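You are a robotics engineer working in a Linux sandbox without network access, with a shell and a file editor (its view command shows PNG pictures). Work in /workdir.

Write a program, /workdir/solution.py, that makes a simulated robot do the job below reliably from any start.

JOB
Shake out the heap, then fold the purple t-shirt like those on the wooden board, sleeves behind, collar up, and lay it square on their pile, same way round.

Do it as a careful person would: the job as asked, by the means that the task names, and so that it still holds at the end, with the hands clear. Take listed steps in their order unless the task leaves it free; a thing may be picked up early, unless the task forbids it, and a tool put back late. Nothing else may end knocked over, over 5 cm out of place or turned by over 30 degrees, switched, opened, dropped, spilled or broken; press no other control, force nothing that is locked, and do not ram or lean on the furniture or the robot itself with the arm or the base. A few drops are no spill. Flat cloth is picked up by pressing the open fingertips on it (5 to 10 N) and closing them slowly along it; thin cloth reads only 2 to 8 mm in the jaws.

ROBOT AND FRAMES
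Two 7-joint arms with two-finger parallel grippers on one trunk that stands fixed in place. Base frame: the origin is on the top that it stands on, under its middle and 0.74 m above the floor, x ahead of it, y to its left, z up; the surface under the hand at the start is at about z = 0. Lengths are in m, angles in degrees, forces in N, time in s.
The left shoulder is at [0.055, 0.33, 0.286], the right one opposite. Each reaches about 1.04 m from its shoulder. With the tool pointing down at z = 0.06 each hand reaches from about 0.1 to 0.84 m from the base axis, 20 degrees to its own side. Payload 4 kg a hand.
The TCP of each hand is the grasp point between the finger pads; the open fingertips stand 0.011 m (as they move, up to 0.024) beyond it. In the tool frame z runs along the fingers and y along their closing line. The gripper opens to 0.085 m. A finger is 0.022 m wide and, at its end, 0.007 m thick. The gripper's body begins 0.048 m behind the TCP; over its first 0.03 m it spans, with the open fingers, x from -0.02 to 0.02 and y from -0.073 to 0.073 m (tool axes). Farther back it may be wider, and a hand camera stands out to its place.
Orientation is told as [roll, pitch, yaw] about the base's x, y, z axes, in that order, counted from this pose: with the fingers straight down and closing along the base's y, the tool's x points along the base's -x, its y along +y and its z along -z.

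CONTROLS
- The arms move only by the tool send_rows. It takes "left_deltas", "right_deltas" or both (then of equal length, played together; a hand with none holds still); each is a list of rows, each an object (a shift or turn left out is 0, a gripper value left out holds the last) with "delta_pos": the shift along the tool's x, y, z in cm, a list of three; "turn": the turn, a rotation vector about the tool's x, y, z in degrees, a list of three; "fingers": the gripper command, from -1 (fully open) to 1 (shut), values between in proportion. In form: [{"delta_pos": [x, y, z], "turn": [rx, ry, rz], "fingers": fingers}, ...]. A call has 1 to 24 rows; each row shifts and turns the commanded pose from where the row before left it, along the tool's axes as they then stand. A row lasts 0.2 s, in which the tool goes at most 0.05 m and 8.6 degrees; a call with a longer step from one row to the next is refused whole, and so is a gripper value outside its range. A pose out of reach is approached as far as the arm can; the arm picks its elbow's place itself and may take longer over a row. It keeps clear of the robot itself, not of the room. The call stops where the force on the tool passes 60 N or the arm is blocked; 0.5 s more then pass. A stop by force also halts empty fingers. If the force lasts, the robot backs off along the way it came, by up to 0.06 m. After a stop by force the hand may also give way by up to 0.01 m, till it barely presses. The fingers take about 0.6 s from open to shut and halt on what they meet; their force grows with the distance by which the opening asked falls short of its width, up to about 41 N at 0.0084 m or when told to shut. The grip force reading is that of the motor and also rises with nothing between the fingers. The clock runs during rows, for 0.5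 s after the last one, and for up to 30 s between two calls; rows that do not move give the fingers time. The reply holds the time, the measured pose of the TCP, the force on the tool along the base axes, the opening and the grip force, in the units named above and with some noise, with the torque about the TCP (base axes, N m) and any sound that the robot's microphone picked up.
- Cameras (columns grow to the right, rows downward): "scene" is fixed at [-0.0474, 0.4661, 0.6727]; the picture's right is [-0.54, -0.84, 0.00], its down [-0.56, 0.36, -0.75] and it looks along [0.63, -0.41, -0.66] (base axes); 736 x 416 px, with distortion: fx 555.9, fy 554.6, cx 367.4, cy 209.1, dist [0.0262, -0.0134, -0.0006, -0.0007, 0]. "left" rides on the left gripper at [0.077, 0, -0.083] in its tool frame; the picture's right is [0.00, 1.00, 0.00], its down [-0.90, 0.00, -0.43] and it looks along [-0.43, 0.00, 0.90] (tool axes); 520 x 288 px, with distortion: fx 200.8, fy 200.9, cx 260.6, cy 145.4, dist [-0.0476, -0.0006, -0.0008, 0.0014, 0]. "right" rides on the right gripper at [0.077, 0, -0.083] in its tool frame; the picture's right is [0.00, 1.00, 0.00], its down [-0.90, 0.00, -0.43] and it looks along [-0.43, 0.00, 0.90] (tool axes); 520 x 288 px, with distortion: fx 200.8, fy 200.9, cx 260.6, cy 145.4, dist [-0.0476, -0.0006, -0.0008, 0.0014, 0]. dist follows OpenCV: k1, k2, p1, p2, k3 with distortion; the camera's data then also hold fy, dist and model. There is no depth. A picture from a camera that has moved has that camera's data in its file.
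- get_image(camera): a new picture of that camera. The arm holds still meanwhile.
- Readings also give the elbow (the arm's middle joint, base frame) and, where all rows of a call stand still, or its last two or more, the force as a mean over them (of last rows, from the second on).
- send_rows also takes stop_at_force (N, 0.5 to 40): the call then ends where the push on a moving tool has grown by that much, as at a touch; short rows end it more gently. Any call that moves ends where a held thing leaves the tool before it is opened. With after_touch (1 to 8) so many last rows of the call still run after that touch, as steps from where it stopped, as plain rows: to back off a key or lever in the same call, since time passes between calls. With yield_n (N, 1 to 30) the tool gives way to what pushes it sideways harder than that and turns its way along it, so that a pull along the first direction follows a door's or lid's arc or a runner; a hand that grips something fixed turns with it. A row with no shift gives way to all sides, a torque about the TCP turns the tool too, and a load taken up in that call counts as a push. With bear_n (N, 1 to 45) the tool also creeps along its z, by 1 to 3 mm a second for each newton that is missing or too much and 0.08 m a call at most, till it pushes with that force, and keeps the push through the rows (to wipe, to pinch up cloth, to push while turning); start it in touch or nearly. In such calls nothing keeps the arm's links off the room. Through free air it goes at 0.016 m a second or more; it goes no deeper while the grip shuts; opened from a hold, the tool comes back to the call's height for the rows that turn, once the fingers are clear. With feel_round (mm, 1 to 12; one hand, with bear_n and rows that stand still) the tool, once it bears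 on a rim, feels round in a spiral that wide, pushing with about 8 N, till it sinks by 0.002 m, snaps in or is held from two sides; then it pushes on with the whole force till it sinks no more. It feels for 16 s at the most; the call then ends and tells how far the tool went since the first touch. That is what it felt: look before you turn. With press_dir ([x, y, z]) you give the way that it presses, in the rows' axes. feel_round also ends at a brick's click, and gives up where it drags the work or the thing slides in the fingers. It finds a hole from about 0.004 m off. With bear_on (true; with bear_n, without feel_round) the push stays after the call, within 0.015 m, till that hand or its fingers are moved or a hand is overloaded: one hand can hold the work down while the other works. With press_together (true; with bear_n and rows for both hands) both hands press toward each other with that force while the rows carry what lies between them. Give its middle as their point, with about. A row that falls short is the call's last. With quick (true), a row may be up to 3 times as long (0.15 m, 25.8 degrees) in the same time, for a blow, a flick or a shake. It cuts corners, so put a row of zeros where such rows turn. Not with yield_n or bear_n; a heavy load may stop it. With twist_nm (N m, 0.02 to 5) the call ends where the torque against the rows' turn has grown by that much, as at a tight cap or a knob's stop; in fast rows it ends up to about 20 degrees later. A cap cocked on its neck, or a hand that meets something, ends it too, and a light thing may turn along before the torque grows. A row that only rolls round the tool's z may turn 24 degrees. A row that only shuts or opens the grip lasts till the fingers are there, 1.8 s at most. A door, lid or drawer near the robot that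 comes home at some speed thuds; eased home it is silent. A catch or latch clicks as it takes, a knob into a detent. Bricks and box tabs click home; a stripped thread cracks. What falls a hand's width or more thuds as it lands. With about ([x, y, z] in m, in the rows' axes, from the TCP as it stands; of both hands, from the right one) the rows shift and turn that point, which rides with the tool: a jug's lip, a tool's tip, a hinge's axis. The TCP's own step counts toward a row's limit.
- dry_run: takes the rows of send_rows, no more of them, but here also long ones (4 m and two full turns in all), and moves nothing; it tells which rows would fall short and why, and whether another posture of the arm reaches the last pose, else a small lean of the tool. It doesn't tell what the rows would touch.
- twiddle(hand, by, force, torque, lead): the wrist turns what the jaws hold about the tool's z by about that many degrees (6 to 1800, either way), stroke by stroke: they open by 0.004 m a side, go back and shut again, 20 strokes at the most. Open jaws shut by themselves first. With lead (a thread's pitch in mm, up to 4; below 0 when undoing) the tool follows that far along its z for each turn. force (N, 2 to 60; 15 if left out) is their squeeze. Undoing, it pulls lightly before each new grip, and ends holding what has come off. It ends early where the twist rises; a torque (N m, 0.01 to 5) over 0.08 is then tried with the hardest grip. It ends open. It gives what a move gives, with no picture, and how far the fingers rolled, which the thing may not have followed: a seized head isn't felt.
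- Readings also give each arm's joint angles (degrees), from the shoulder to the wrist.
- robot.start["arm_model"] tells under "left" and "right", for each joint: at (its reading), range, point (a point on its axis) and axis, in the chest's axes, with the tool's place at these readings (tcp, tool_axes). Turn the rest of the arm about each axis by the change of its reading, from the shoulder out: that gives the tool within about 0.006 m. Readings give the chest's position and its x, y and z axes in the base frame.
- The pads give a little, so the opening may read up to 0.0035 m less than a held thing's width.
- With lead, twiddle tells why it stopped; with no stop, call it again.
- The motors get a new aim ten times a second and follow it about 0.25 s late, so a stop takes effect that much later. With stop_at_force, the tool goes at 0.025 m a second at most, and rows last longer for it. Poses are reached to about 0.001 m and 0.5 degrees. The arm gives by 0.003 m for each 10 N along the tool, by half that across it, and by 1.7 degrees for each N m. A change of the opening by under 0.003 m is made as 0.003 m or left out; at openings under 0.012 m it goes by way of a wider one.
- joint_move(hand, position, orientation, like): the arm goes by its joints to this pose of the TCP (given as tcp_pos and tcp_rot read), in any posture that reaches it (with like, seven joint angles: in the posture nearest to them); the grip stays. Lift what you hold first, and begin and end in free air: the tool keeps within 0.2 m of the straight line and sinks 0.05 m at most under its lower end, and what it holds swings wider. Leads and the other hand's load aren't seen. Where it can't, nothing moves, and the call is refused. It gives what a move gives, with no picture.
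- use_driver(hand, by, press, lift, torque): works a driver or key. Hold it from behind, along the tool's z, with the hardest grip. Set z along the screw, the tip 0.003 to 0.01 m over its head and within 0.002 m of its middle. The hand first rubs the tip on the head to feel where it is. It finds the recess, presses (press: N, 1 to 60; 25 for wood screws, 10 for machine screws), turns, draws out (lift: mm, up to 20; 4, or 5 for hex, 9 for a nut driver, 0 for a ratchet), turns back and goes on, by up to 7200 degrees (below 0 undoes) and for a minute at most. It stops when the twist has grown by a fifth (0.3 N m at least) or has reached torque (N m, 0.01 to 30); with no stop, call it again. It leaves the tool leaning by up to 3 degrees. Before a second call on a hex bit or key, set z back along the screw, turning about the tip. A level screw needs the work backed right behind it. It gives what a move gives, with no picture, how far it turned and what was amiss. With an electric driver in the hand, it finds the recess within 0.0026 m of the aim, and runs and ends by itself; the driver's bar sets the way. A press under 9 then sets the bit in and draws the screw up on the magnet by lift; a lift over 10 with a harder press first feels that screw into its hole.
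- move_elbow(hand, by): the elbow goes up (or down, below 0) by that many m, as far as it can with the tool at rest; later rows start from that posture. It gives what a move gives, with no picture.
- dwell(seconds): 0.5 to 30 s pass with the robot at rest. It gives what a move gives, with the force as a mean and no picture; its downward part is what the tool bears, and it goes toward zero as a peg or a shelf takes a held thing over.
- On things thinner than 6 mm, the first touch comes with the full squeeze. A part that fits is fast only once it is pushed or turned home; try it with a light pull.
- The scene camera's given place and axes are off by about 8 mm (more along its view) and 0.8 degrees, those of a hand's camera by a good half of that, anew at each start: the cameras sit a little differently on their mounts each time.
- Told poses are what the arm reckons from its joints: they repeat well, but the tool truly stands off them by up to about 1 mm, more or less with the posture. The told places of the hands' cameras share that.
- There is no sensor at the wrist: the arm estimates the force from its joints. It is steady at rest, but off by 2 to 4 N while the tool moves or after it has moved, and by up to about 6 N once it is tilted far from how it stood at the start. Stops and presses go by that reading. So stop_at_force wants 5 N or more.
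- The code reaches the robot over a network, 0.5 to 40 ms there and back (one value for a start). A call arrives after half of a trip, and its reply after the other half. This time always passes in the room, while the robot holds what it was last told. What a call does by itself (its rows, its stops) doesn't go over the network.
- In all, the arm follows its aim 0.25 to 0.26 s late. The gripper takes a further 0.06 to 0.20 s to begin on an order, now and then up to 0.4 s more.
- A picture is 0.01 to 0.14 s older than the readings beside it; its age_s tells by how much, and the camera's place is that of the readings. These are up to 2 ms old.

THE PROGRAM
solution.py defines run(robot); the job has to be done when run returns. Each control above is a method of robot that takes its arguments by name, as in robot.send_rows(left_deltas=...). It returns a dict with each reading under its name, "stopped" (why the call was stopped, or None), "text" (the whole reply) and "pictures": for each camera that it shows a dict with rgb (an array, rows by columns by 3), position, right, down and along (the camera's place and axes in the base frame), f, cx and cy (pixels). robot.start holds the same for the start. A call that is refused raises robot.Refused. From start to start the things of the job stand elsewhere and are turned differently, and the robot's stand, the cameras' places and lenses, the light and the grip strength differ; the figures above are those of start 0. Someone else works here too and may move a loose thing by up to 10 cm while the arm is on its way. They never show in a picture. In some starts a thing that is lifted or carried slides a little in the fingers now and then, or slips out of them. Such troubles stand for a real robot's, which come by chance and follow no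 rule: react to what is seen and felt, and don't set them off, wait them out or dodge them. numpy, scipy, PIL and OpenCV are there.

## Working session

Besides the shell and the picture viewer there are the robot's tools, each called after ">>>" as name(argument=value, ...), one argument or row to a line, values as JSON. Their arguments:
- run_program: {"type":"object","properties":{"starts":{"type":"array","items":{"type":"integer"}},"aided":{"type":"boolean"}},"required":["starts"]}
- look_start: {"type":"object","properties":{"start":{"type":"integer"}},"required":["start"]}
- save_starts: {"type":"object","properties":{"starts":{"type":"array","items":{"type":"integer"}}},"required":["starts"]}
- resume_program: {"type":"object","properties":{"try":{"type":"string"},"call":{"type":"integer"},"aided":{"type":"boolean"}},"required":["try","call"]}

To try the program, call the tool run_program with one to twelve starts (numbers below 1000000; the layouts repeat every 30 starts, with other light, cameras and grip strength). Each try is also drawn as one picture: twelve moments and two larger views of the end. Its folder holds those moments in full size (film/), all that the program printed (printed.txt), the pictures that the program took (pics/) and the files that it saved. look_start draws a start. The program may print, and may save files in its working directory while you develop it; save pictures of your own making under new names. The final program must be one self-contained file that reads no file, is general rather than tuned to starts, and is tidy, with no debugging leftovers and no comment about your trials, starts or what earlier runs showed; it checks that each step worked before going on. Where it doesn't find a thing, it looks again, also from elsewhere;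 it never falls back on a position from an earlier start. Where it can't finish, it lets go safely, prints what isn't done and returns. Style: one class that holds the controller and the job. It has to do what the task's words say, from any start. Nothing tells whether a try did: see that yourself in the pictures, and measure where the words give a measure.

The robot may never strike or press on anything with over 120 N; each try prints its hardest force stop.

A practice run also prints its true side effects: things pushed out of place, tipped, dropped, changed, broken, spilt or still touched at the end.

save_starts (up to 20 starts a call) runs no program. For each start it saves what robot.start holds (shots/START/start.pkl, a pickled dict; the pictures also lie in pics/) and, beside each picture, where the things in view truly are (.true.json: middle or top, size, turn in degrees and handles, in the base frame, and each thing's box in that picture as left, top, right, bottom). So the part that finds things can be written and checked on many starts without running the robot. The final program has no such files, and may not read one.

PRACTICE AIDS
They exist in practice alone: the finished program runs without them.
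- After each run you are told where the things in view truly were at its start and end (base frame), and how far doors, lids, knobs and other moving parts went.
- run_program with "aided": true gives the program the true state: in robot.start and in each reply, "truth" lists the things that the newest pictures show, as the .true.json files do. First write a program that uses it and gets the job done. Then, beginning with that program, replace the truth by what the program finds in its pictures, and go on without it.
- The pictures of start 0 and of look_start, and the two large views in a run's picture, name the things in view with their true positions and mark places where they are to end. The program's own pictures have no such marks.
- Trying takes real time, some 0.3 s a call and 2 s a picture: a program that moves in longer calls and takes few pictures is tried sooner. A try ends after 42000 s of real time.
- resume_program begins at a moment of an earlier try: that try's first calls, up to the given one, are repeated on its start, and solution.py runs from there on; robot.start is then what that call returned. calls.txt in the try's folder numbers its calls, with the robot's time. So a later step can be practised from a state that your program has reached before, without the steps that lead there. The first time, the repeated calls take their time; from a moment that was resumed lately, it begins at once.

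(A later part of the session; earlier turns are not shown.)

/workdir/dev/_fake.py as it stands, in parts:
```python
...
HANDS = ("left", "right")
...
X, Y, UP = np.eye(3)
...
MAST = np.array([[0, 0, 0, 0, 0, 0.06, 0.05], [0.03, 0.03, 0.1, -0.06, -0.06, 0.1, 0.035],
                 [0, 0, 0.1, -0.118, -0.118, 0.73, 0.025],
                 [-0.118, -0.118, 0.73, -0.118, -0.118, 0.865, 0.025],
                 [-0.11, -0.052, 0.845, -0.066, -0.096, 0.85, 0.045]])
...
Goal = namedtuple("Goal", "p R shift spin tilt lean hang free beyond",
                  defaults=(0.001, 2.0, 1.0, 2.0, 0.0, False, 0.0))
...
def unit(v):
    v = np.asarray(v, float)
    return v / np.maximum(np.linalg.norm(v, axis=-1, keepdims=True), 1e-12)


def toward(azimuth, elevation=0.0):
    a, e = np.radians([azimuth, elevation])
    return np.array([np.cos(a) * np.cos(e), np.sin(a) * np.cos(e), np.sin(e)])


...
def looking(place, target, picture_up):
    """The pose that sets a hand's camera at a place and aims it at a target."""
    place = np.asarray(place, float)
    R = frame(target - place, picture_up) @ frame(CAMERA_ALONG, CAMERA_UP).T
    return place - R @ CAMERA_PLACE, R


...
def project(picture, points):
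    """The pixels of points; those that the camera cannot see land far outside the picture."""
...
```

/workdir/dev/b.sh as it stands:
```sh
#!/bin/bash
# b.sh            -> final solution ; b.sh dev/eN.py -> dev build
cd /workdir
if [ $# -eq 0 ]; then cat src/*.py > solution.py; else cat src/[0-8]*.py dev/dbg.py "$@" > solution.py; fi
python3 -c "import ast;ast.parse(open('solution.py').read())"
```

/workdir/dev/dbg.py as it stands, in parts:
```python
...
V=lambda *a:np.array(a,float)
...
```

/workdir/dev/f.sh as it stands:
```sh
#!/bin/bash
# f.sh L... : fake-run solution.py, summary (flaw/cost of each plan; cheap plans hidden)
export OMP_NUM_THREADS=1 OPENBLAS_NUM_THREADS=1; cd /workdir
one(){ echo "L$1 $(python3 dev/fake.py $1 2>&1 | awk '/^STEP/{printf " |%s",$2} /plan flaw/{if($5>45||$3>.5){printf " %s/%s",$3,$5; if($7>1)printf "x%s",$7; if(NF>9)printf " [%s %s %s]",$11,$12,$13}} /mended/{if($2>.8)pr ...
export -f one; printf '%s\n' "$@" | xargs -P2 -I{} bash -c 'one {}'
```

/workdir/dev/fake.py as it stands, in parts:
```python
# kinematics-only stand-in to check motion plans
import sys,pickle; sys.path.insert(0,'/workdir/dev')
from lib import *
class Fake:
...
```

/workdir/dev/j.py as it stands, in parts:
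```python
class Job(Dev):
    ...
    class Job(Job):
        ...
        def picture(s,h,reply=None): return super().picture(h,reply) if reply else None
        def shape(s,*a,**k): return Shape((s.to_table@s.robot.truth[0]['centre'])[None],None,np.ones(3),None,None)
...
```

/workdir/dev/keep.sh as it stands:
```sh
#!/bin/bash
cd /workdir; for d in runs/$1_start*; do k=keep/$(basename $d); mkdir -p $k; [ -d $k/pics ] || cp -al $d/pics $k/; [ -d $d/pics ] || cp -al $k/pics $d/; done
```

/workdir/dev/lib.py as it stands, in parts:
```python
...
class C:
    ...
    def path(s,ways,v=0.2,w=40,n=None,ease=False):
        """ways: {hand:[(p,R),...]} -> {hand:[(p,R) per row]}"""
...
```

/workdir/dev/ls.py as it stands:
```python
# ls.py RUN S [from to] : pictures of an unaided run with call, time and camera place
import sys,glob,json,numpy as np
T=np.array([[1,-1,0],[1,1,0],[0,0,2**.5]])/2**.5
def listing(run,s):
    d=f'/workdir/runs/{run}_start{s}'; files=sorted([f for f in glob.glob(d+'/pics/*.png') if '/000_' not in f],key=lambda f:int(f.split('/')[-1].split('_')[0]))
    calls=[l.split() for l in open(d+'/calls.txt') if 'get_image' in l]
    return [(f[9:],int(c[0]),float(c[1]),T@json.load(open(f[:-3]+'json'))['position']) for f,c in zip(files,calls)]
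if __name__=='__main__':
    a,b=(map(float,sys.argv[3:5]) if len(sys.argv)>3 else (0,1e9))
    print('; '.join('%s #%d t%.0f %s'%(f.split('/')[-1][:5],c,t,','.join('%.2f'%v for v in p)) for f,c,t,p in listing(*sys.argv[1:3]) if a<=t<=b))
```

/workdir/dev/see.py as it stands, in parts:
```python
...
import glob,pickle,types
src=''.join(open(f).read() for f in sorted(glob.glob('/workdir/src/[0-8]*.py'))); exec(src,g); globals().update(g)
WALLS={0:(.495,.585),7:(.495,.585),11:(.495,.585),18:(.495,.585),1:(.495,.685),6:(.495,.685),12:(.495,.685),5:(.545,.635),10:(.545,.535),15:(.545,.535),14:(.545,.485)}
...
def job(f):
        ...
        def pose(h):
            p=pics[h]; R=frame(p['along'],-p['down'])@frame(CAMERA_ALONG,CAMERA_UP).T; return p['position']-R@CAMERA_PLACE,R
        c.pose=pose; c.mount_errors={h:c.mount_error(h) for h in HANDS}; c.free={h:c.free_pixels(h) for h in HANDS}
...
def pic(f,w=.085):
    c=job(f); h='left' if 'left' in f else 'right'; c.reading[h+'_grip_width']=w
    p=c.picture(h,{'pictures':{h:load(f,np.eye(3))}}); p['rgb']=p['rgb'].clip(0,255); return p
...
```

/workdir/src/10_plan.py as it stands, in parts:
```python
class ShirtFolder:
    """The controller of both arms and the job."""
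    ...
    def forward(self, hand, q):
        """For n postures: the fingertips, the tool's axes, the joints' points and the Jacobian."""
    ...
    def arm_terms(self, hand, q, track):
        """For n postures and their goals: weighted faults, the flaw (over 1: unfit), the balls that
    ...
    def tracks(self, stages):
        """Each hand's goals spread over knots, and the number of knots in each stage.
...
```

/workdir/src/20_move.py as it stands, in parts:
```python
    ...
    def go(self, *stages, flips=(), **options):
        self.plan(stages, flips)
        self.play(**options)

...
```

```bash
cd /workdir; sed -n '/STEP carry/,/STEP tip/p' runs/034_start25/log.txt | grep -v "^TRUE" | cut -c1-420 | head -42; for s in 3 22; do grep -A3 "STEP carry" runs/034_start$s/log.txt | cut -c1-250 | head -7; done
```

```text
STEP carry
  plan flaw 0.12 cost 10 tries 2 in 0.7s 
#71 t158.7 rt3787 send l[0.133 0.512 0.153] q[-3, 26, -13, 106, 3, 51, -54] Fz-1.7 w0.0247 r[ 0.011 -0.215  0.452] q[83, -17, -24, 95, -25, 95, 74] Fz0.8 w0.0852  
#72 pic right own [[0.341, 0.561, 0.007], [0.354, 0.083, 0.01], [0.303, 0.031, 0.001], [0.303, 0.567, 0.01]] neck [0.414 0.298 0.002] open 0.51
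PILE [-0.076 -0.259  0.047] -3.999999999999996 0.357524760217706 0.2835673135582532
  plan flaw 0.08 cost 7 tries 1 in 0.4s 
#73 t161.6 rt3790 send l[0.196 0.309 0.427] q[8, -2, -29, 89, -2, 76, 1] Fz-0.5 w0.0852 r[-0.012 -0.218  0.37 ] q[85, -13, -31, 106, -20, 79, 82] Fz-0.9 w0.0852  
#74 pic left own [[0.341, 0.561, 0.007], [0.354, 0.083, 0.01], [0.303, 0.031, 0.001], [0.303, 0.567, 0.01]] neck [0.414 0.298 0.002] open 0.51
  plan flaw 0.14 cost 6 tries 1 in 0.4s 
#75 t164.7 rt3794 send l[0.151 0.463 0.432] q[-2, -2, -17, 89, -2, 76, 3] Fz-1.8 w0.0852 r[0.33  0.077 0.417] q[38, -15, 5, 100, -1, 82, 31] Fz-0.4 w0.0852  
PRINT [0.174 0.312 0.   ] -0.6 area 0.0054 [0.012 0.049]
HALF [ 0.08  0.    0.64 -0.49]
TAKE {'left': ([0.095, 0.451, 0.0], -1), 'right': ([0.319, 0.449, 0.0], -1)}
  plan flaw 0.66 cost 678 tries 3 in 10.5s 
#76 t178.7 rt3818 send l[0.093 0.452 0.054] q[9, 30, -4, 127, 3, 22, 31] Fz0.4 w0.0751 r[0.323 0.45  0.054] q[35, 60, -2, 56, -9, 66, 102] Fz-0.1 w0.0751  
#77 t181.8 rt3930 send l[0.095 0.452 0.029] q[11, 34, -3, 128, 4, 17, 30] Fz8.7 w0.0077 r[0.323 0.451 0.029] q[35, 62, -3, 56, -9, 64, 102] Fz4.9 w0.0067  
#78 t186.1 rt4123 send l[0.097 0.351 0.533] q[6, -9, -9, 75, -14, 101, 20] Fz0.0 w0.0072 r[0.317 0.367 0.534] q[31, 14, -4, 59, -12, 76, 104] Fz-1.6 w0.0067  
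#79 pic scene own [[0.353, 0.402, 0.434], [0.356, 0.401, 0.161], [0.264, 0.344, 0.044], [0.285, 0.404, 0.35]] neck [0.402 0.375 0.382] open 0.08
#80 t191.6 rt4345 send l[-0.134  0.025  0.801] q[17, -45, 9, 75, -74, 100, -59] Fz-4.3 w0.0072 r[0.034 0.166 0.802] q[32, -22, -13, 84, -61, 48, 136] Fz-0.4 w0.0065  
  ctrl off left [ 3. -0. -1. -1.  3. -2. -1.]
#81 t193.2 rt4411 send l[-0.183  0.003  0.85 ] q[17, -45, 11, 62, -78, 100, -71] Fz-10.2 w0.0084 r[-0.021  0.147  0.862] q[29, -19, -22, 72, -59, 48, 130] Fz-1.9 w0.0065  left hand out of reach, approached as far as the arm can: row 4 (row 4: the arm would meet the robot's body; short by 0.013 m and 1.0 degrees) the head leant on something, up to 11 N
  ctrl off left [ 3.  6. 13. 27. 20. 26. 41.]
  ctrl off right [ 25.  17.  40.  32. -34.  -1.  59.]
Starting over: a move was cut short: out of reach
STEP down
#82 t195.6 rt4514 send l[-0.181  0.     0.852] q[17, -45, 10, 63, -78, 99, -71] Fz-2.0 w0.0295  the head leant on something, up to 10 N
STEP again47
  plan flaw 0.43 cost 39 tries 1 in 0.6s 
#83 t199.8 rt4677 send l[-0.324 -0.016  0.457] q[46, -70, -18, 105, -53, 100, 5] Fz-2.3 w0.0295 r[-0.023  0.145  0.863] q[26, -20, -25, 70, -54, 49, 127] Fz-0.8 w0.0065  
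  plan flaw 0.21 cost 28 tries 1 in 1.3s 
#84 t206.1 rt4861 send l[-0.127  0.186  0.583] q[33, -73, 1, 106, -20, 76, 19] Fz0.1 w0.0295 r[0.149 0.248 0.582] q[38, -6, -27, 76, 11, 68, 137] Fz-0.6 w0.006  
#85 t209.9 rt4991 send l[-0.124  0.185  0.583] q[33, -72, 0, 106, -20, 76, 18] Fz-1.8 w0.0295 r[0.131 0.32  0.609] q[39, 0, -28, 72, 14, 58, 139] Fz-0.5 w0.006  
#86 pic scene own [[0.161, 0.4, 0.541], [0.191, 0.389, 0.257], [0.122, 0.424, 0.14], [0.097, 0.431, 0.441]] neck [0.189 0.332 0.48 ] open 0.08
#87 t215.2 rt5185 send l[-0.118  0.181  0.58 ] q[34, -72, 0, 106, -21, 76, 18] Fz-1.4 w0.0295 r[0.396 0.074 0.165] q[25, 25, -15, 112, 22, 67, 131] Fz0.6 w0.006  
#88 pic scene own [[0.398, 0.107, 0.059], [0.346, 0.331, 0.002], [0.22, 0.276, 0.001], [0.298, 0.149, 0.043]] neck [0.472 0.115 0.024] open 0.18
#89 t216.6 rt5244 send r[0.396 0.074 0.165] q[25, 25, -15, 112, 22, 67, 131] Fz0.6 w0.0247  
#90 t217.7 rt5271 send r[0.396 0.074 0.235] q[23, 18, -17, 106, 19, 79, 136] Fz0.0 w0.0247  
STEP tip
STEP carry
  plan flaw 0.17 cost 11 tries 1 in 0.7s 
#163 t390.8 rt9236 send l[0.132 0.511 0.148] q[-7, 27, -16, 106, 2, 51, -59] Fz1.8 w0.0257 r[ 0.009 -0.219  0.451] q[79, -18, -27, 95, -25, 95, 73] Fz-0.9 w0.0852  
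#164 pic right own [[0.318, 0.506, 0.003], [0.308, 0.111, 0.013], [0.286, 0.064, 0.001], [0.284, 0.561, 0.001]] neck [0.4   0.308 0.005] open 0.48
STEP carry
  plan flaw 1.15 cost 47 tries 14 in 4.2s knot 11/12 RR0:4.0 RR2:-4.0 Rnat0:-0.8 RR1:-0.7
Trying again: there is no room for a move
STEP carry
  plan flaw 0.11 cost 19 tries 1 in 0.7s 
#74 t162.4 rt4158 send l[0.279 0.265 0.236] q[41, 16, -8, 105, 8, 43, 80] Fz1.5 w0.0248 r[ 0.009 -0.469  0.454] q[124, -5, -49, 86, -7, 78, 1] Fz-0.5 w0.0849  
#75 pic right own [[0.366, 0.387, 0.002], [0.371, -0.092, 0.002], [0.339, -0.127, 0.009], [0.332, 0.393, 0.001]] neck [0.447 0.141 0.002] open 0.51
STEP carry
  plan flaw 1.15 cost 46 tries 14 in 5.5s knot 11/12 RR0:4.0 RR2:-4.0 Rnat0:-0.7 RR1:-0.6
Trying again: there is no room for a move
STEP carry
  plan flaw 0.12 cost 20 tries 1 in 0.5s 
#71 t167.7 rt3715 send l[0.246 0.382 0.217] q[20, 18, -17, 105, 11, 48, 78] Fz0.1 w0.0252 r[ 0.071 -0.052  0.38 ] q[68, -19, -20, 108, -9, 80, -68] Fz-1.3 w0.0853  
#72 t170.6 rt3718 send l[0.25  0.38  0.225] q[19, 17, -17, 105, 10, 47, 78] Fz0.2 w0.0252 r[ 0.009 -0.424  0.455] q[120, -11, -41, 89, -14, 81, 12] Fz0.6 w0.0853  
```

```bash
cd /workdir && cat dev/postov.py dev/body.py; cat > dev/mg.py <<'E'
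import sys,os,pickle,glob; sys.path.insert(0,'/workdir/dev'); os.environ['FAKE']='1'
import fake
exec(''.join(open(f).read() for f in sorted(glob.glob('/workdir/src/[0-8]*.py'))))
np.set_printoptions(precision=3,suppress=True,linewidth=200)
c=ShirtFolder(fake.Fake(25))
def balls(h,q):
    tr=c.tracks([{h:Goal(*c.aim[h])}])[0][HANDS.index(h)]; return c.arm_terms(h,np.array([q],float),tr)[2][0]
def near(h,q,k=3):
    b=balls(h,q); st,run=MAST[:,:3],MAST[:,3:6]-MAST[:,:3]; o=b[:,None,:3]-st; sh=np.clip((o*run).sum(-1)/(run*run).sum(-1),0,1); v=o-sh[...,None]*run
    g=np.linalg.norm(v,axis=-1)-MAST[:,6]-b[:,3:]
    return [(int(i),int(g[i].argmin()),round(g[i].min(),3),b[i].round(3).tolist()) for i in np.argsort(g.min(1))[:k]]
E
python3 - <<'E'
exec(open('dev/mg.py').read())
for h,q in (('left',[17,-45,9,75,-74,100,-59]),('left',[17,-45,11,62,-78,100,-71]),('right',[29,-19,-22,72,-59,48,130]),('right',[51,-36,-33,82,-21,82,77])):
    print(h,q); [print('   ',x) for x in near(h,q,4)]; print(c.forward(h,np.array([q],float))[1][0].T)
E
ls runs/034_start25/film; python3 dev/ls.py 034 25 180 215
```

```text
import sys; sys.path.insert(0,'dev')
from top import *
ims=[]
for f in sys.argv[1:]:
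    p=load(f); im=cv2.resize(p['rgb'],None,fx=1.5,fy=1.5,interpolation=cv2.INTER_CUBIC)
    for (x,y),col in (((0,0),(255,0,0)),((-.06,-.06),(0,255,0))):
        for z in np.arange(0,1.21,.1):
            u,v=(project(p,np.array([x,y,z]))*1.5).astype(int); cv2.circle(im,(u,v),2,col,-1)
            if x==0: cv2.putText(im,'%.1f'%z,(u+8,v+12),0,.4,(255,255,0))
    ims.append(im)
Image.fromarray(np.vstack([np.hstack(ims[i:i+2]) for i in range(0,len(ims),2)])).save('pics/m.png')
import sys,re,glob,pickle,os
sys.path.insert(0,'dev'); os.environ['FAKE']='1'
exec(''.join(open(f).read() for f in sorted(glob.glob('src/[0-8]*.py'))))
np.set_printoptions(precision=3,suppress=True,linewidth=200)
class R: start=pickle.load(open('shots/0/start.pkl','rb'))
c=ShirtFolder(R)
if __name__=='__main__':
  rows=[]
  for f in sorted(glob.glob('runs/*/log.txt')):
    for l in open(f):
        for h,q in re.findall(r' ([lr])\[[^\]]*\] q(\[.*?\])',l):
            hand={'l':'left','r':'right'}[h]; q=np.array(eval(q),float)
            tip,tool,P,J=c.forward(hand,q[None]); P=P[0]; tip=tip[0]
            segs=[(P[1],P[3]),(P[3],P[5]),(P[5],tip)]
            d=[]
            for a,b in segs:
                s=np.linspace(a,b,30); dd=np.hypot(np.hypot(s[:,0],s[:,1]),below(.89,s[:,2])); d.append((dd.min().round(3),s[dd.argmin(),2].round(2)))
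            bad=hand+' hand out' in l
            rows.append((min(d)[0],bad,f[5:16],l.split()[0],h,q.astype(int).tolist(),d,P[3],P[5],tip))
  for r in rows:
    if r[1]: print('BAD',*[str(x).replace('np.float64','') for x in r[2:]])
  for r in sorted([r for r in rows if not r[1]],key=lambda r:r[0])[:8]: print('ok',*[str(x).replace('np.float64','') for x in r[2:]])
left [17, -45, 9, 75, -74, 100, -59]
    (14, 4, np.float64(0.035), [-0.134, 0.031, 0.8, 0.018])
    (15, 4, np.float64(0.054), [-0.162, 0.062, 0.848, 0.026])
    (16, 4, np.float64(0.087), [-0.173, 0.072, 0.769, 0.026])
    (17, 4, np.float64(0.095), [-0.201, 0.103, 0.818, 0.042])
[[ 0.731  0.682 -0.008]
 [ 0.129 -0.127  0.984]
 [ 0.67  -0.72  -0.181]]
left [17, -45, 11, 62, -78, 100, -71]
    (14, 4, np.float64(0.035), [-0.188, 0.006, 0.853, 0.018])
    (15, 4, np.float64(0.081), [-0.22, 0.039, 0.898, 0.026])
    (16, 4, np.float64(0.082), [-0.225, 0.045, 0.818, 0.026])
    (17, 4, np.float64(0.11), [-0.257, 0.078, 0.863, 0.042])
[[ 0.719  0.695  0.004]
 [ 0.063 -0.072  0.995]
 [ 0.692 -0.715 -0.095]]
right [29, -19, -22, 72, -59, 48, 130]
    (18, 4, np.float64(0.054), [-0.019, 0.028, 0.863, 0.024])
    (20, 4, np.float64(0.069), [0.041, -0.007, 0.839, 0.026])
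    (19, 4, np.float64(0.073), [0.04, -0.008, 0.889, 0.026])
    (17, 4, np.float64(0.112), [0.048, 0.07, 0.865, 0.042])
[[-0.709 -0.705 -0.019]
 [-0.013 -0.014  1.   ]
 [-0.705  0.709  0.001]]
right [51, -36, -33, 82, -21, 82, 77]
    (14, 2, np.float64(0.021), [-0.037, -0.123, 0.596, 0.018])
    (15, 2, np.float64(0.029), [-0.026, -0.123, 0.659, 0.026])
    (18, 2, np.float64(0.067), [-0.056, -0.211, 0.664, 0.024])
    (17, 2, np.float64(0.069), [0.013, -0.173, 0.666, 0.042])
[[-0.786 -0.606  0.123]
 [-0.366  0.617  0.696]
 [-0.498  0.502 -0.707]]
00_0s.png
01_38s.png
02_71s.png
03_112s.png
04_144s.png
05_210s.png
06_278s.png
07_352s.png
08_406s.png
09_431s.png
10_484s.png
11_497s.png
095_s #79 t186 -0.38,0.53,0.81; 103_s #86 t210 -0.38,0.53,0.81
```

```bash
cd /workdir && cat dev/e12.py dev/e13.py; python3 - <<'E'
from PIL import Image; import numpy as np,glob
fs=[sorted(glob.glob(f'runs/034_start{s}/film/*.png'))[0] for s in (25,3,10,23)]
ims=[np.array(Image.open(f).convert('RGB')) for f in fs]; print(ims[0].shape)
Image.fromarray(np.vstack([np.hstack(ims[:2]),np.hstack(ims[2:])])).resize((1200,int(1200*ims[0].shape[0]/ims[0].shape[1]))).save('pics/t.png')
E
```

```text
def exp(robot):
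    c=Job(robot)
    def look(h,place,target):
        c.go({h:Goal(*looking(place,V(*target),UP),.03,20,20,8,0.,True)},openings={h:.085}); c.picture(h)
    look('left',(.15,.35,.75),(-.08,-.08,.78))
    look('left',(-.42,.28,.82),(-.08,-.08,.74))
    look('left',(-.48,.0,.8),(-.08,-.08,.74))
    look('left',(-.42,.12,.35),(0,0,.12))
def exp(robot):
    c=Job(robot); L=layout(robot); pc,pa=pile_of(L) if L in _PILES else (V(-.05,c.walls[1]-.96,.047),0); print('pile',pc,pa)
    o=V(.08,min(c.walls[1]-.295,.27),0); c.survey()
    spots={'left':o+.025*X+.143*Y,'right':o+.25*X+.143*Y}
    st=[{h:Goal(at(p,z),down(0),.001,5,1,30,0.,free) for h,p in spots.items()} for z,free in ((.24,True),(.2,False))]
    c.plan(st+carry_stages(c,o,pc+.03*UP,pa),HANDS); report(c); dense(c)
    c.play(2,openings=dict.fromkeys(HANDS,0.0))
    for n in (2,2,1,1,1,2,2):
        c.play(n,speed=.2,ease=.4)
    c.play(speed=.2,ease=.4); c.picture('right')
(400, 640, 3)
```

View /workdir/pics/t.png

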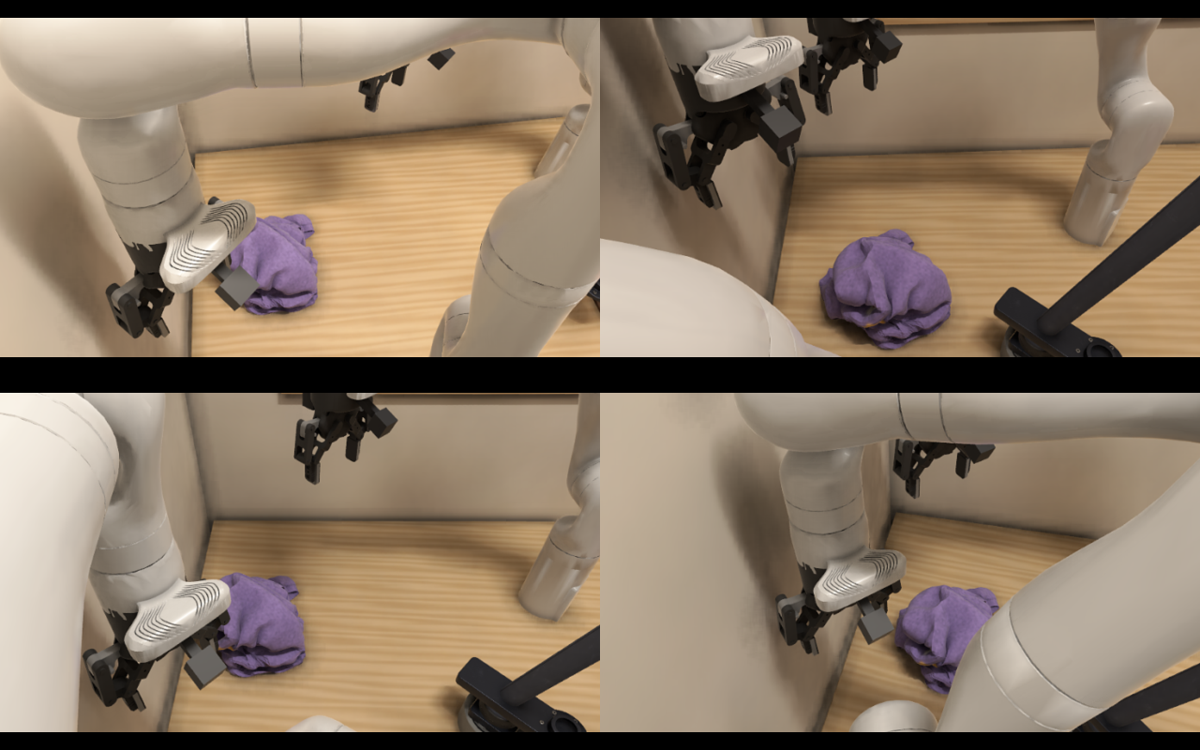

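```bash
cd /workdir && cat > dev/e27.py <<'E'


def exp(robot):
    c=Job(robot)
    def look(h,place,target,up=UP):
        try: c.go({h:Goal(*looking(place,V(*target),up),.02,60,60,10,0.,True)},openings={h:.085}); c.picture(h)
        except Setback as e: print('ERR',e)
    look('left',(.1,.16,.86),(-.1,-.1,.82))
    look('left',(-.3,.13,.87),(-.1,-.1,.82))
    look('left',(-.38,-.04,.86),(-.1,-.1,.82))
    look('left',(-.19,0,1.1),(-.12,-.06,.85),toward(-45))
E
dev/b.sh dev/j.py dev/e27.py; dev/f.sh 25 3
```

```text
L25  0.60/29x2 0.97/49x14 [11/12 LR5:3.4 LR3:-2.6] m1.01
L3  0.68/32x4 0.99/42x14 [11/12 LR5:3.5 LR3:-2.5] m1.06
```

>>> run_program(
  starts=[25,3],
  aided=true,
)

```text
start 25: the program ran to its end; ended at 29 s after 9 calls; force stops 0; side effects: none; picture: runs/035_start25/film.png
truly, at the start (base frame, m): daisy t-shirt middle [0.448, 0.289, 0.044], its own corners (two of the hem, then the upper outer ends) [[0.377, 0.228, 0.004], [0.446, 0.311, 0.002], [0.458, 0.138, 0.012], [0.358, 0.298, 0.001]], the middle of its top edge [0.557, 0.328, 0.004], 12% lying open
truly, at the end (base frame, m): daisy t-shirt middle [0.448, 0.289, 0.044], its own corners (two of the hem, then the upper outer ends) [[0.377, 0.228, 0.004], [0.446, 0.311, 0.002], [0.458, 0.138, 0.012], [0.358, 0.298, 0.001]], the middle of its top edge [0.557, 0.328, 0.004], 12% lying open

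start 3: the program ran to its end; ended at 14 s after 6 calls; force stops 0; side effects: none; picture: runs/035_start3/film.png
truly, at the start (base frame, m): daisy t-shirt middle [0.251, 0.071, 0.044], its own corners (two of the hem, then the upper outer ends) [[0.213, -0.015, 0.004], [0.239, 0.09, 0.002], [0.325, -0.061, 0.012], [0.165, 0.04, 0.001]], the middle of its top edge [0.332, 0.153, 0.004], 12% lying open
truly, at the end (base frame, m): daisy t-shirt middle [0.251, 0.071, 0.044], its own corners (two of the hem, then the upper outer ends) [[0.213, -0.015, 0.004], [0.239, 0.09, 0.002], [0.325, -0.061, 0.012], [0.165, 0.04, 0.001]], the middle of its top edge [0.332, 0.153, 0.004], 12% lying open
```

```bash
cd /workdir && dev/keep.sh 035; cut -c1-300 runs/035_start3/log.txt | tail -8; cat > dev/hd.py <<'E'
import sys,os; sys.path.insert(0,'/workdir/dev')
from see import *
ims=[]
for s in (25,3):
    for f in sorted(glob.glob(f'runs/035_start{s}/pics/*left.png'))[1:]:
        p=pic(f); k=2.5; im=cv2.resize((255*(p['rgb']/255)**.6).astype(np.uint8),None,fx=k,fy=k,interpolation=cv2.INTER_CUBIC)
        m=np.zeros(im.shape[:2],np.uint8); d=unit(np.random.default_rng(0).normal(size=(600,3)))
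        for cap in MAST[2:]:
            uv=(project(p,np.vstack([cap[:3]+cap[6]*d,cap[3:6]+cap[6]*d]))*k).astype(np.int32)
            if uv.min()>-2000: cv2.polylines(im,[cv2.convexHull(uv)],True,(255,0,0))
        u,v=(project(p,np.array([-.166,-.014,.848]))*k).astype(int); cv2.circle(im,(u,v),3,(0,255,0),-1)
        u,v=(project(p,np.array([-.1,-.09,.83]))*k).astype(int); im=np.pad(im,((300,300),(300,300),(0,0)))[v+120:v+480,u+80:u+520].copy()
        cv2.putText(im,'s%d %s'%(s,p['position'].round(2)),(4,14),0,.5,(255,255,0)); ims.append(im)
n=4; ims+=[ims[0]*0]*(-len(ims)%n)
Image.fromarray(np.vstack([np.hstack(ims[i:i+n]) for i in range(0,len(ims),n)])).save('/workdir/pics/t.png')
E
python3 dev/hd.py
```

```text
#4 pic left own [[0.161, 0.14, 0.004], [0.105, 0.233, 0.002], [0.273, 0.187, 0.012], [0.088, 0.145, 0.001]] neck [0.127 0.343 0.004] open 0.12
TRUE {"c": [[0.0368, 0.2673, 0.062], [0.0834, 0.1216, 0.003], [0.2864, 0.2072, 0.007], [0.1655, 0.3536, 0.01]], "m": [0.1273, 0.2277, 0.044], "top": 0.144}
  plan flaw 0.09 cost 3 tries 1 in 0.6s 
#5 t13.9 rt19 send l[-0.279 -0.06   0.81 ] q[17, -74, -12, 64, -32, 71, 6] Fz5.0 w0.0851 r[0.333 0.317 0.416] q[39, 15, 1, 72, 0, 77, 134] Fz-0.2 w0.0851  
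#6 pic left own [[0.161, 0.14, 0.004], [0.105, 0.233, 0.002], [0.273, 0.187, 0.012], [0.088, 0.145, 0.001]] neck [0.127 0.343 0.004] open 0.12
TRUE {"c": [[0.0368, 0.2673, 0.062], [0.0834, 0.1216, 0.003], [0.2864, 0.2072, 0.007], [0.1655, 0.3536, 0.01]], "m": [0.1273, 0.2277, 0.044], "top": 0.144}
  plan flaw 1.05 cost 31 tries 14 in 6.9s knot 11/12 LR5:3.7 LR3:-1.8 Lp2:-1.2 LR4:0.9
ERR there is no room for a move
```

View /workdir/pics/t.png

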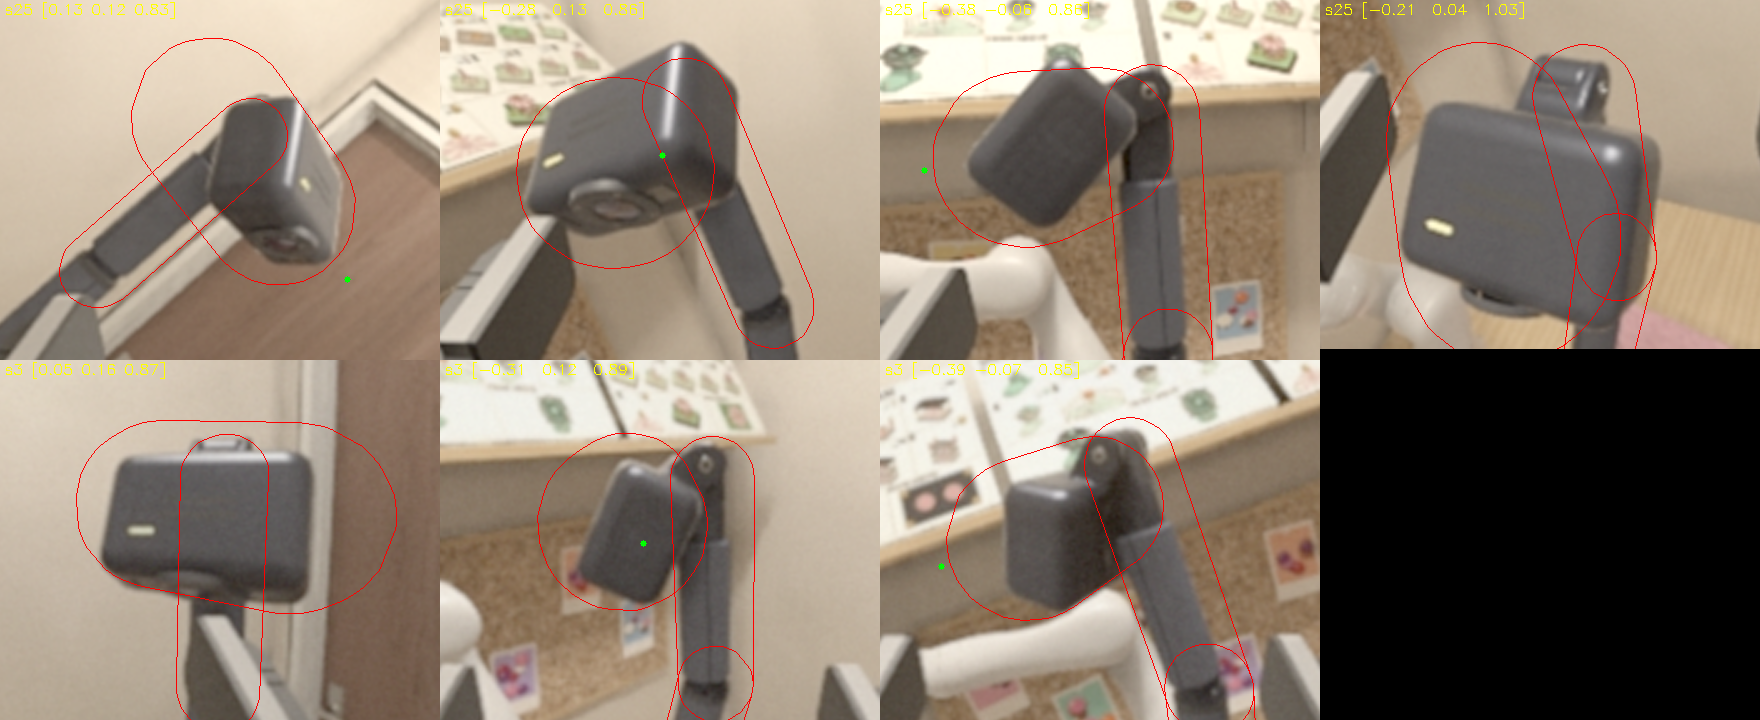

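```bash
cd /workdir && ls src dev old runs | head -200 && wc -l src/*
```

```text
dev:
_fake.py
b.sh
body.py
c1.py
dbg.py
diag.py
dims.py
e1.py
e10.py
e11.py
e12.py
e13.py
e14.py
e15.py
e16.py
e17.py
e18.py
e19.py
e2.py
e20.py
e21.py
e22.py
e23.py
e24.py
e25.py
e26.py
e27.py
e3.py
e4.py
e5.py
e6.py
e7.py
e8.py
e9.py
ed.py
f.sh
fake.py
fin.py
flap.py
gap.py
geo.py
hang.py
hang2.py
hd.py
hems.py
insp.py
j.py
k1.py
k2.py
k3.py
keep.sh
kin.py
lay.py
lib.py
ls.py
mg.py
mk.sh
mont.py
pin.py
pl.py
postov.py
postpics.py
pv.py
raw.py
rep.py
rounds.py
see.py
sheet.sh
skew.py
sum.sh
t1.py
t2.py
tk.py
top.py
tri.py
var.py
vis.py
x.py

old:
final_028.py
src1
src_ctx10a
src_ctx11a
src_ctx12a
src_ctx13a
src_ctx13b
src_ctx4
src_ctx5
src_ctx7a
src_ctx8a
src_ctx9a

runs:
003_start0
004_start0
005_start0
006_start0
007_start0
008_start1
008_start10
008_start13
008_start17
008_start2
008_start3
008_start4
008_start5
008_start6
008_start7
008_start8
008_start9
009_start0
009_start2
009_start5
009_start8
010_start0
010_start1
010_start10
010_start12
010_start5
010_start7
011_start0
011_start1
011_start10
011_start12
011_start2
011_start3
011_start5
011_start8
012_start0
013_start0
013_start1
013_start10
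013_start2
013_start3
013_start5
013_start8
013_start9
014_start0
014_start1
014_start14
014_start3
014_start5
014_start6
014_start8
014_start9
015_start5
016_start5
017_start1
018_start0
018_start1
018_start3
018_start5
018_start8
018_start9
019_start0
019_start1
019_start10
019_start2
019_start3
019_start5
019_start8
019_start9
020_start0
020_start1
020_start10
020_start14
020_start15
020_start2
020_start3
020_start4
020_start5
020_start6
020_start8
020_start9
021_start0
021_start1
021_start10
021_start13
021_start14
021_start15
021_start2
021_start3
021_start4
021_start5
021_start6
021_start9
022_start0
022_start1
022_start10
022_start14
022_start16
022_start2
022_start3
022_start4
022_start5
022_start6
022_start8
022_start9
  211 src/00_head.py
  316 src/10_plan.py
  151 src/20_move.py
  190 src/30_see.py
  399 src/40_job.py
    4 src/90_run.py
 1271 total
```

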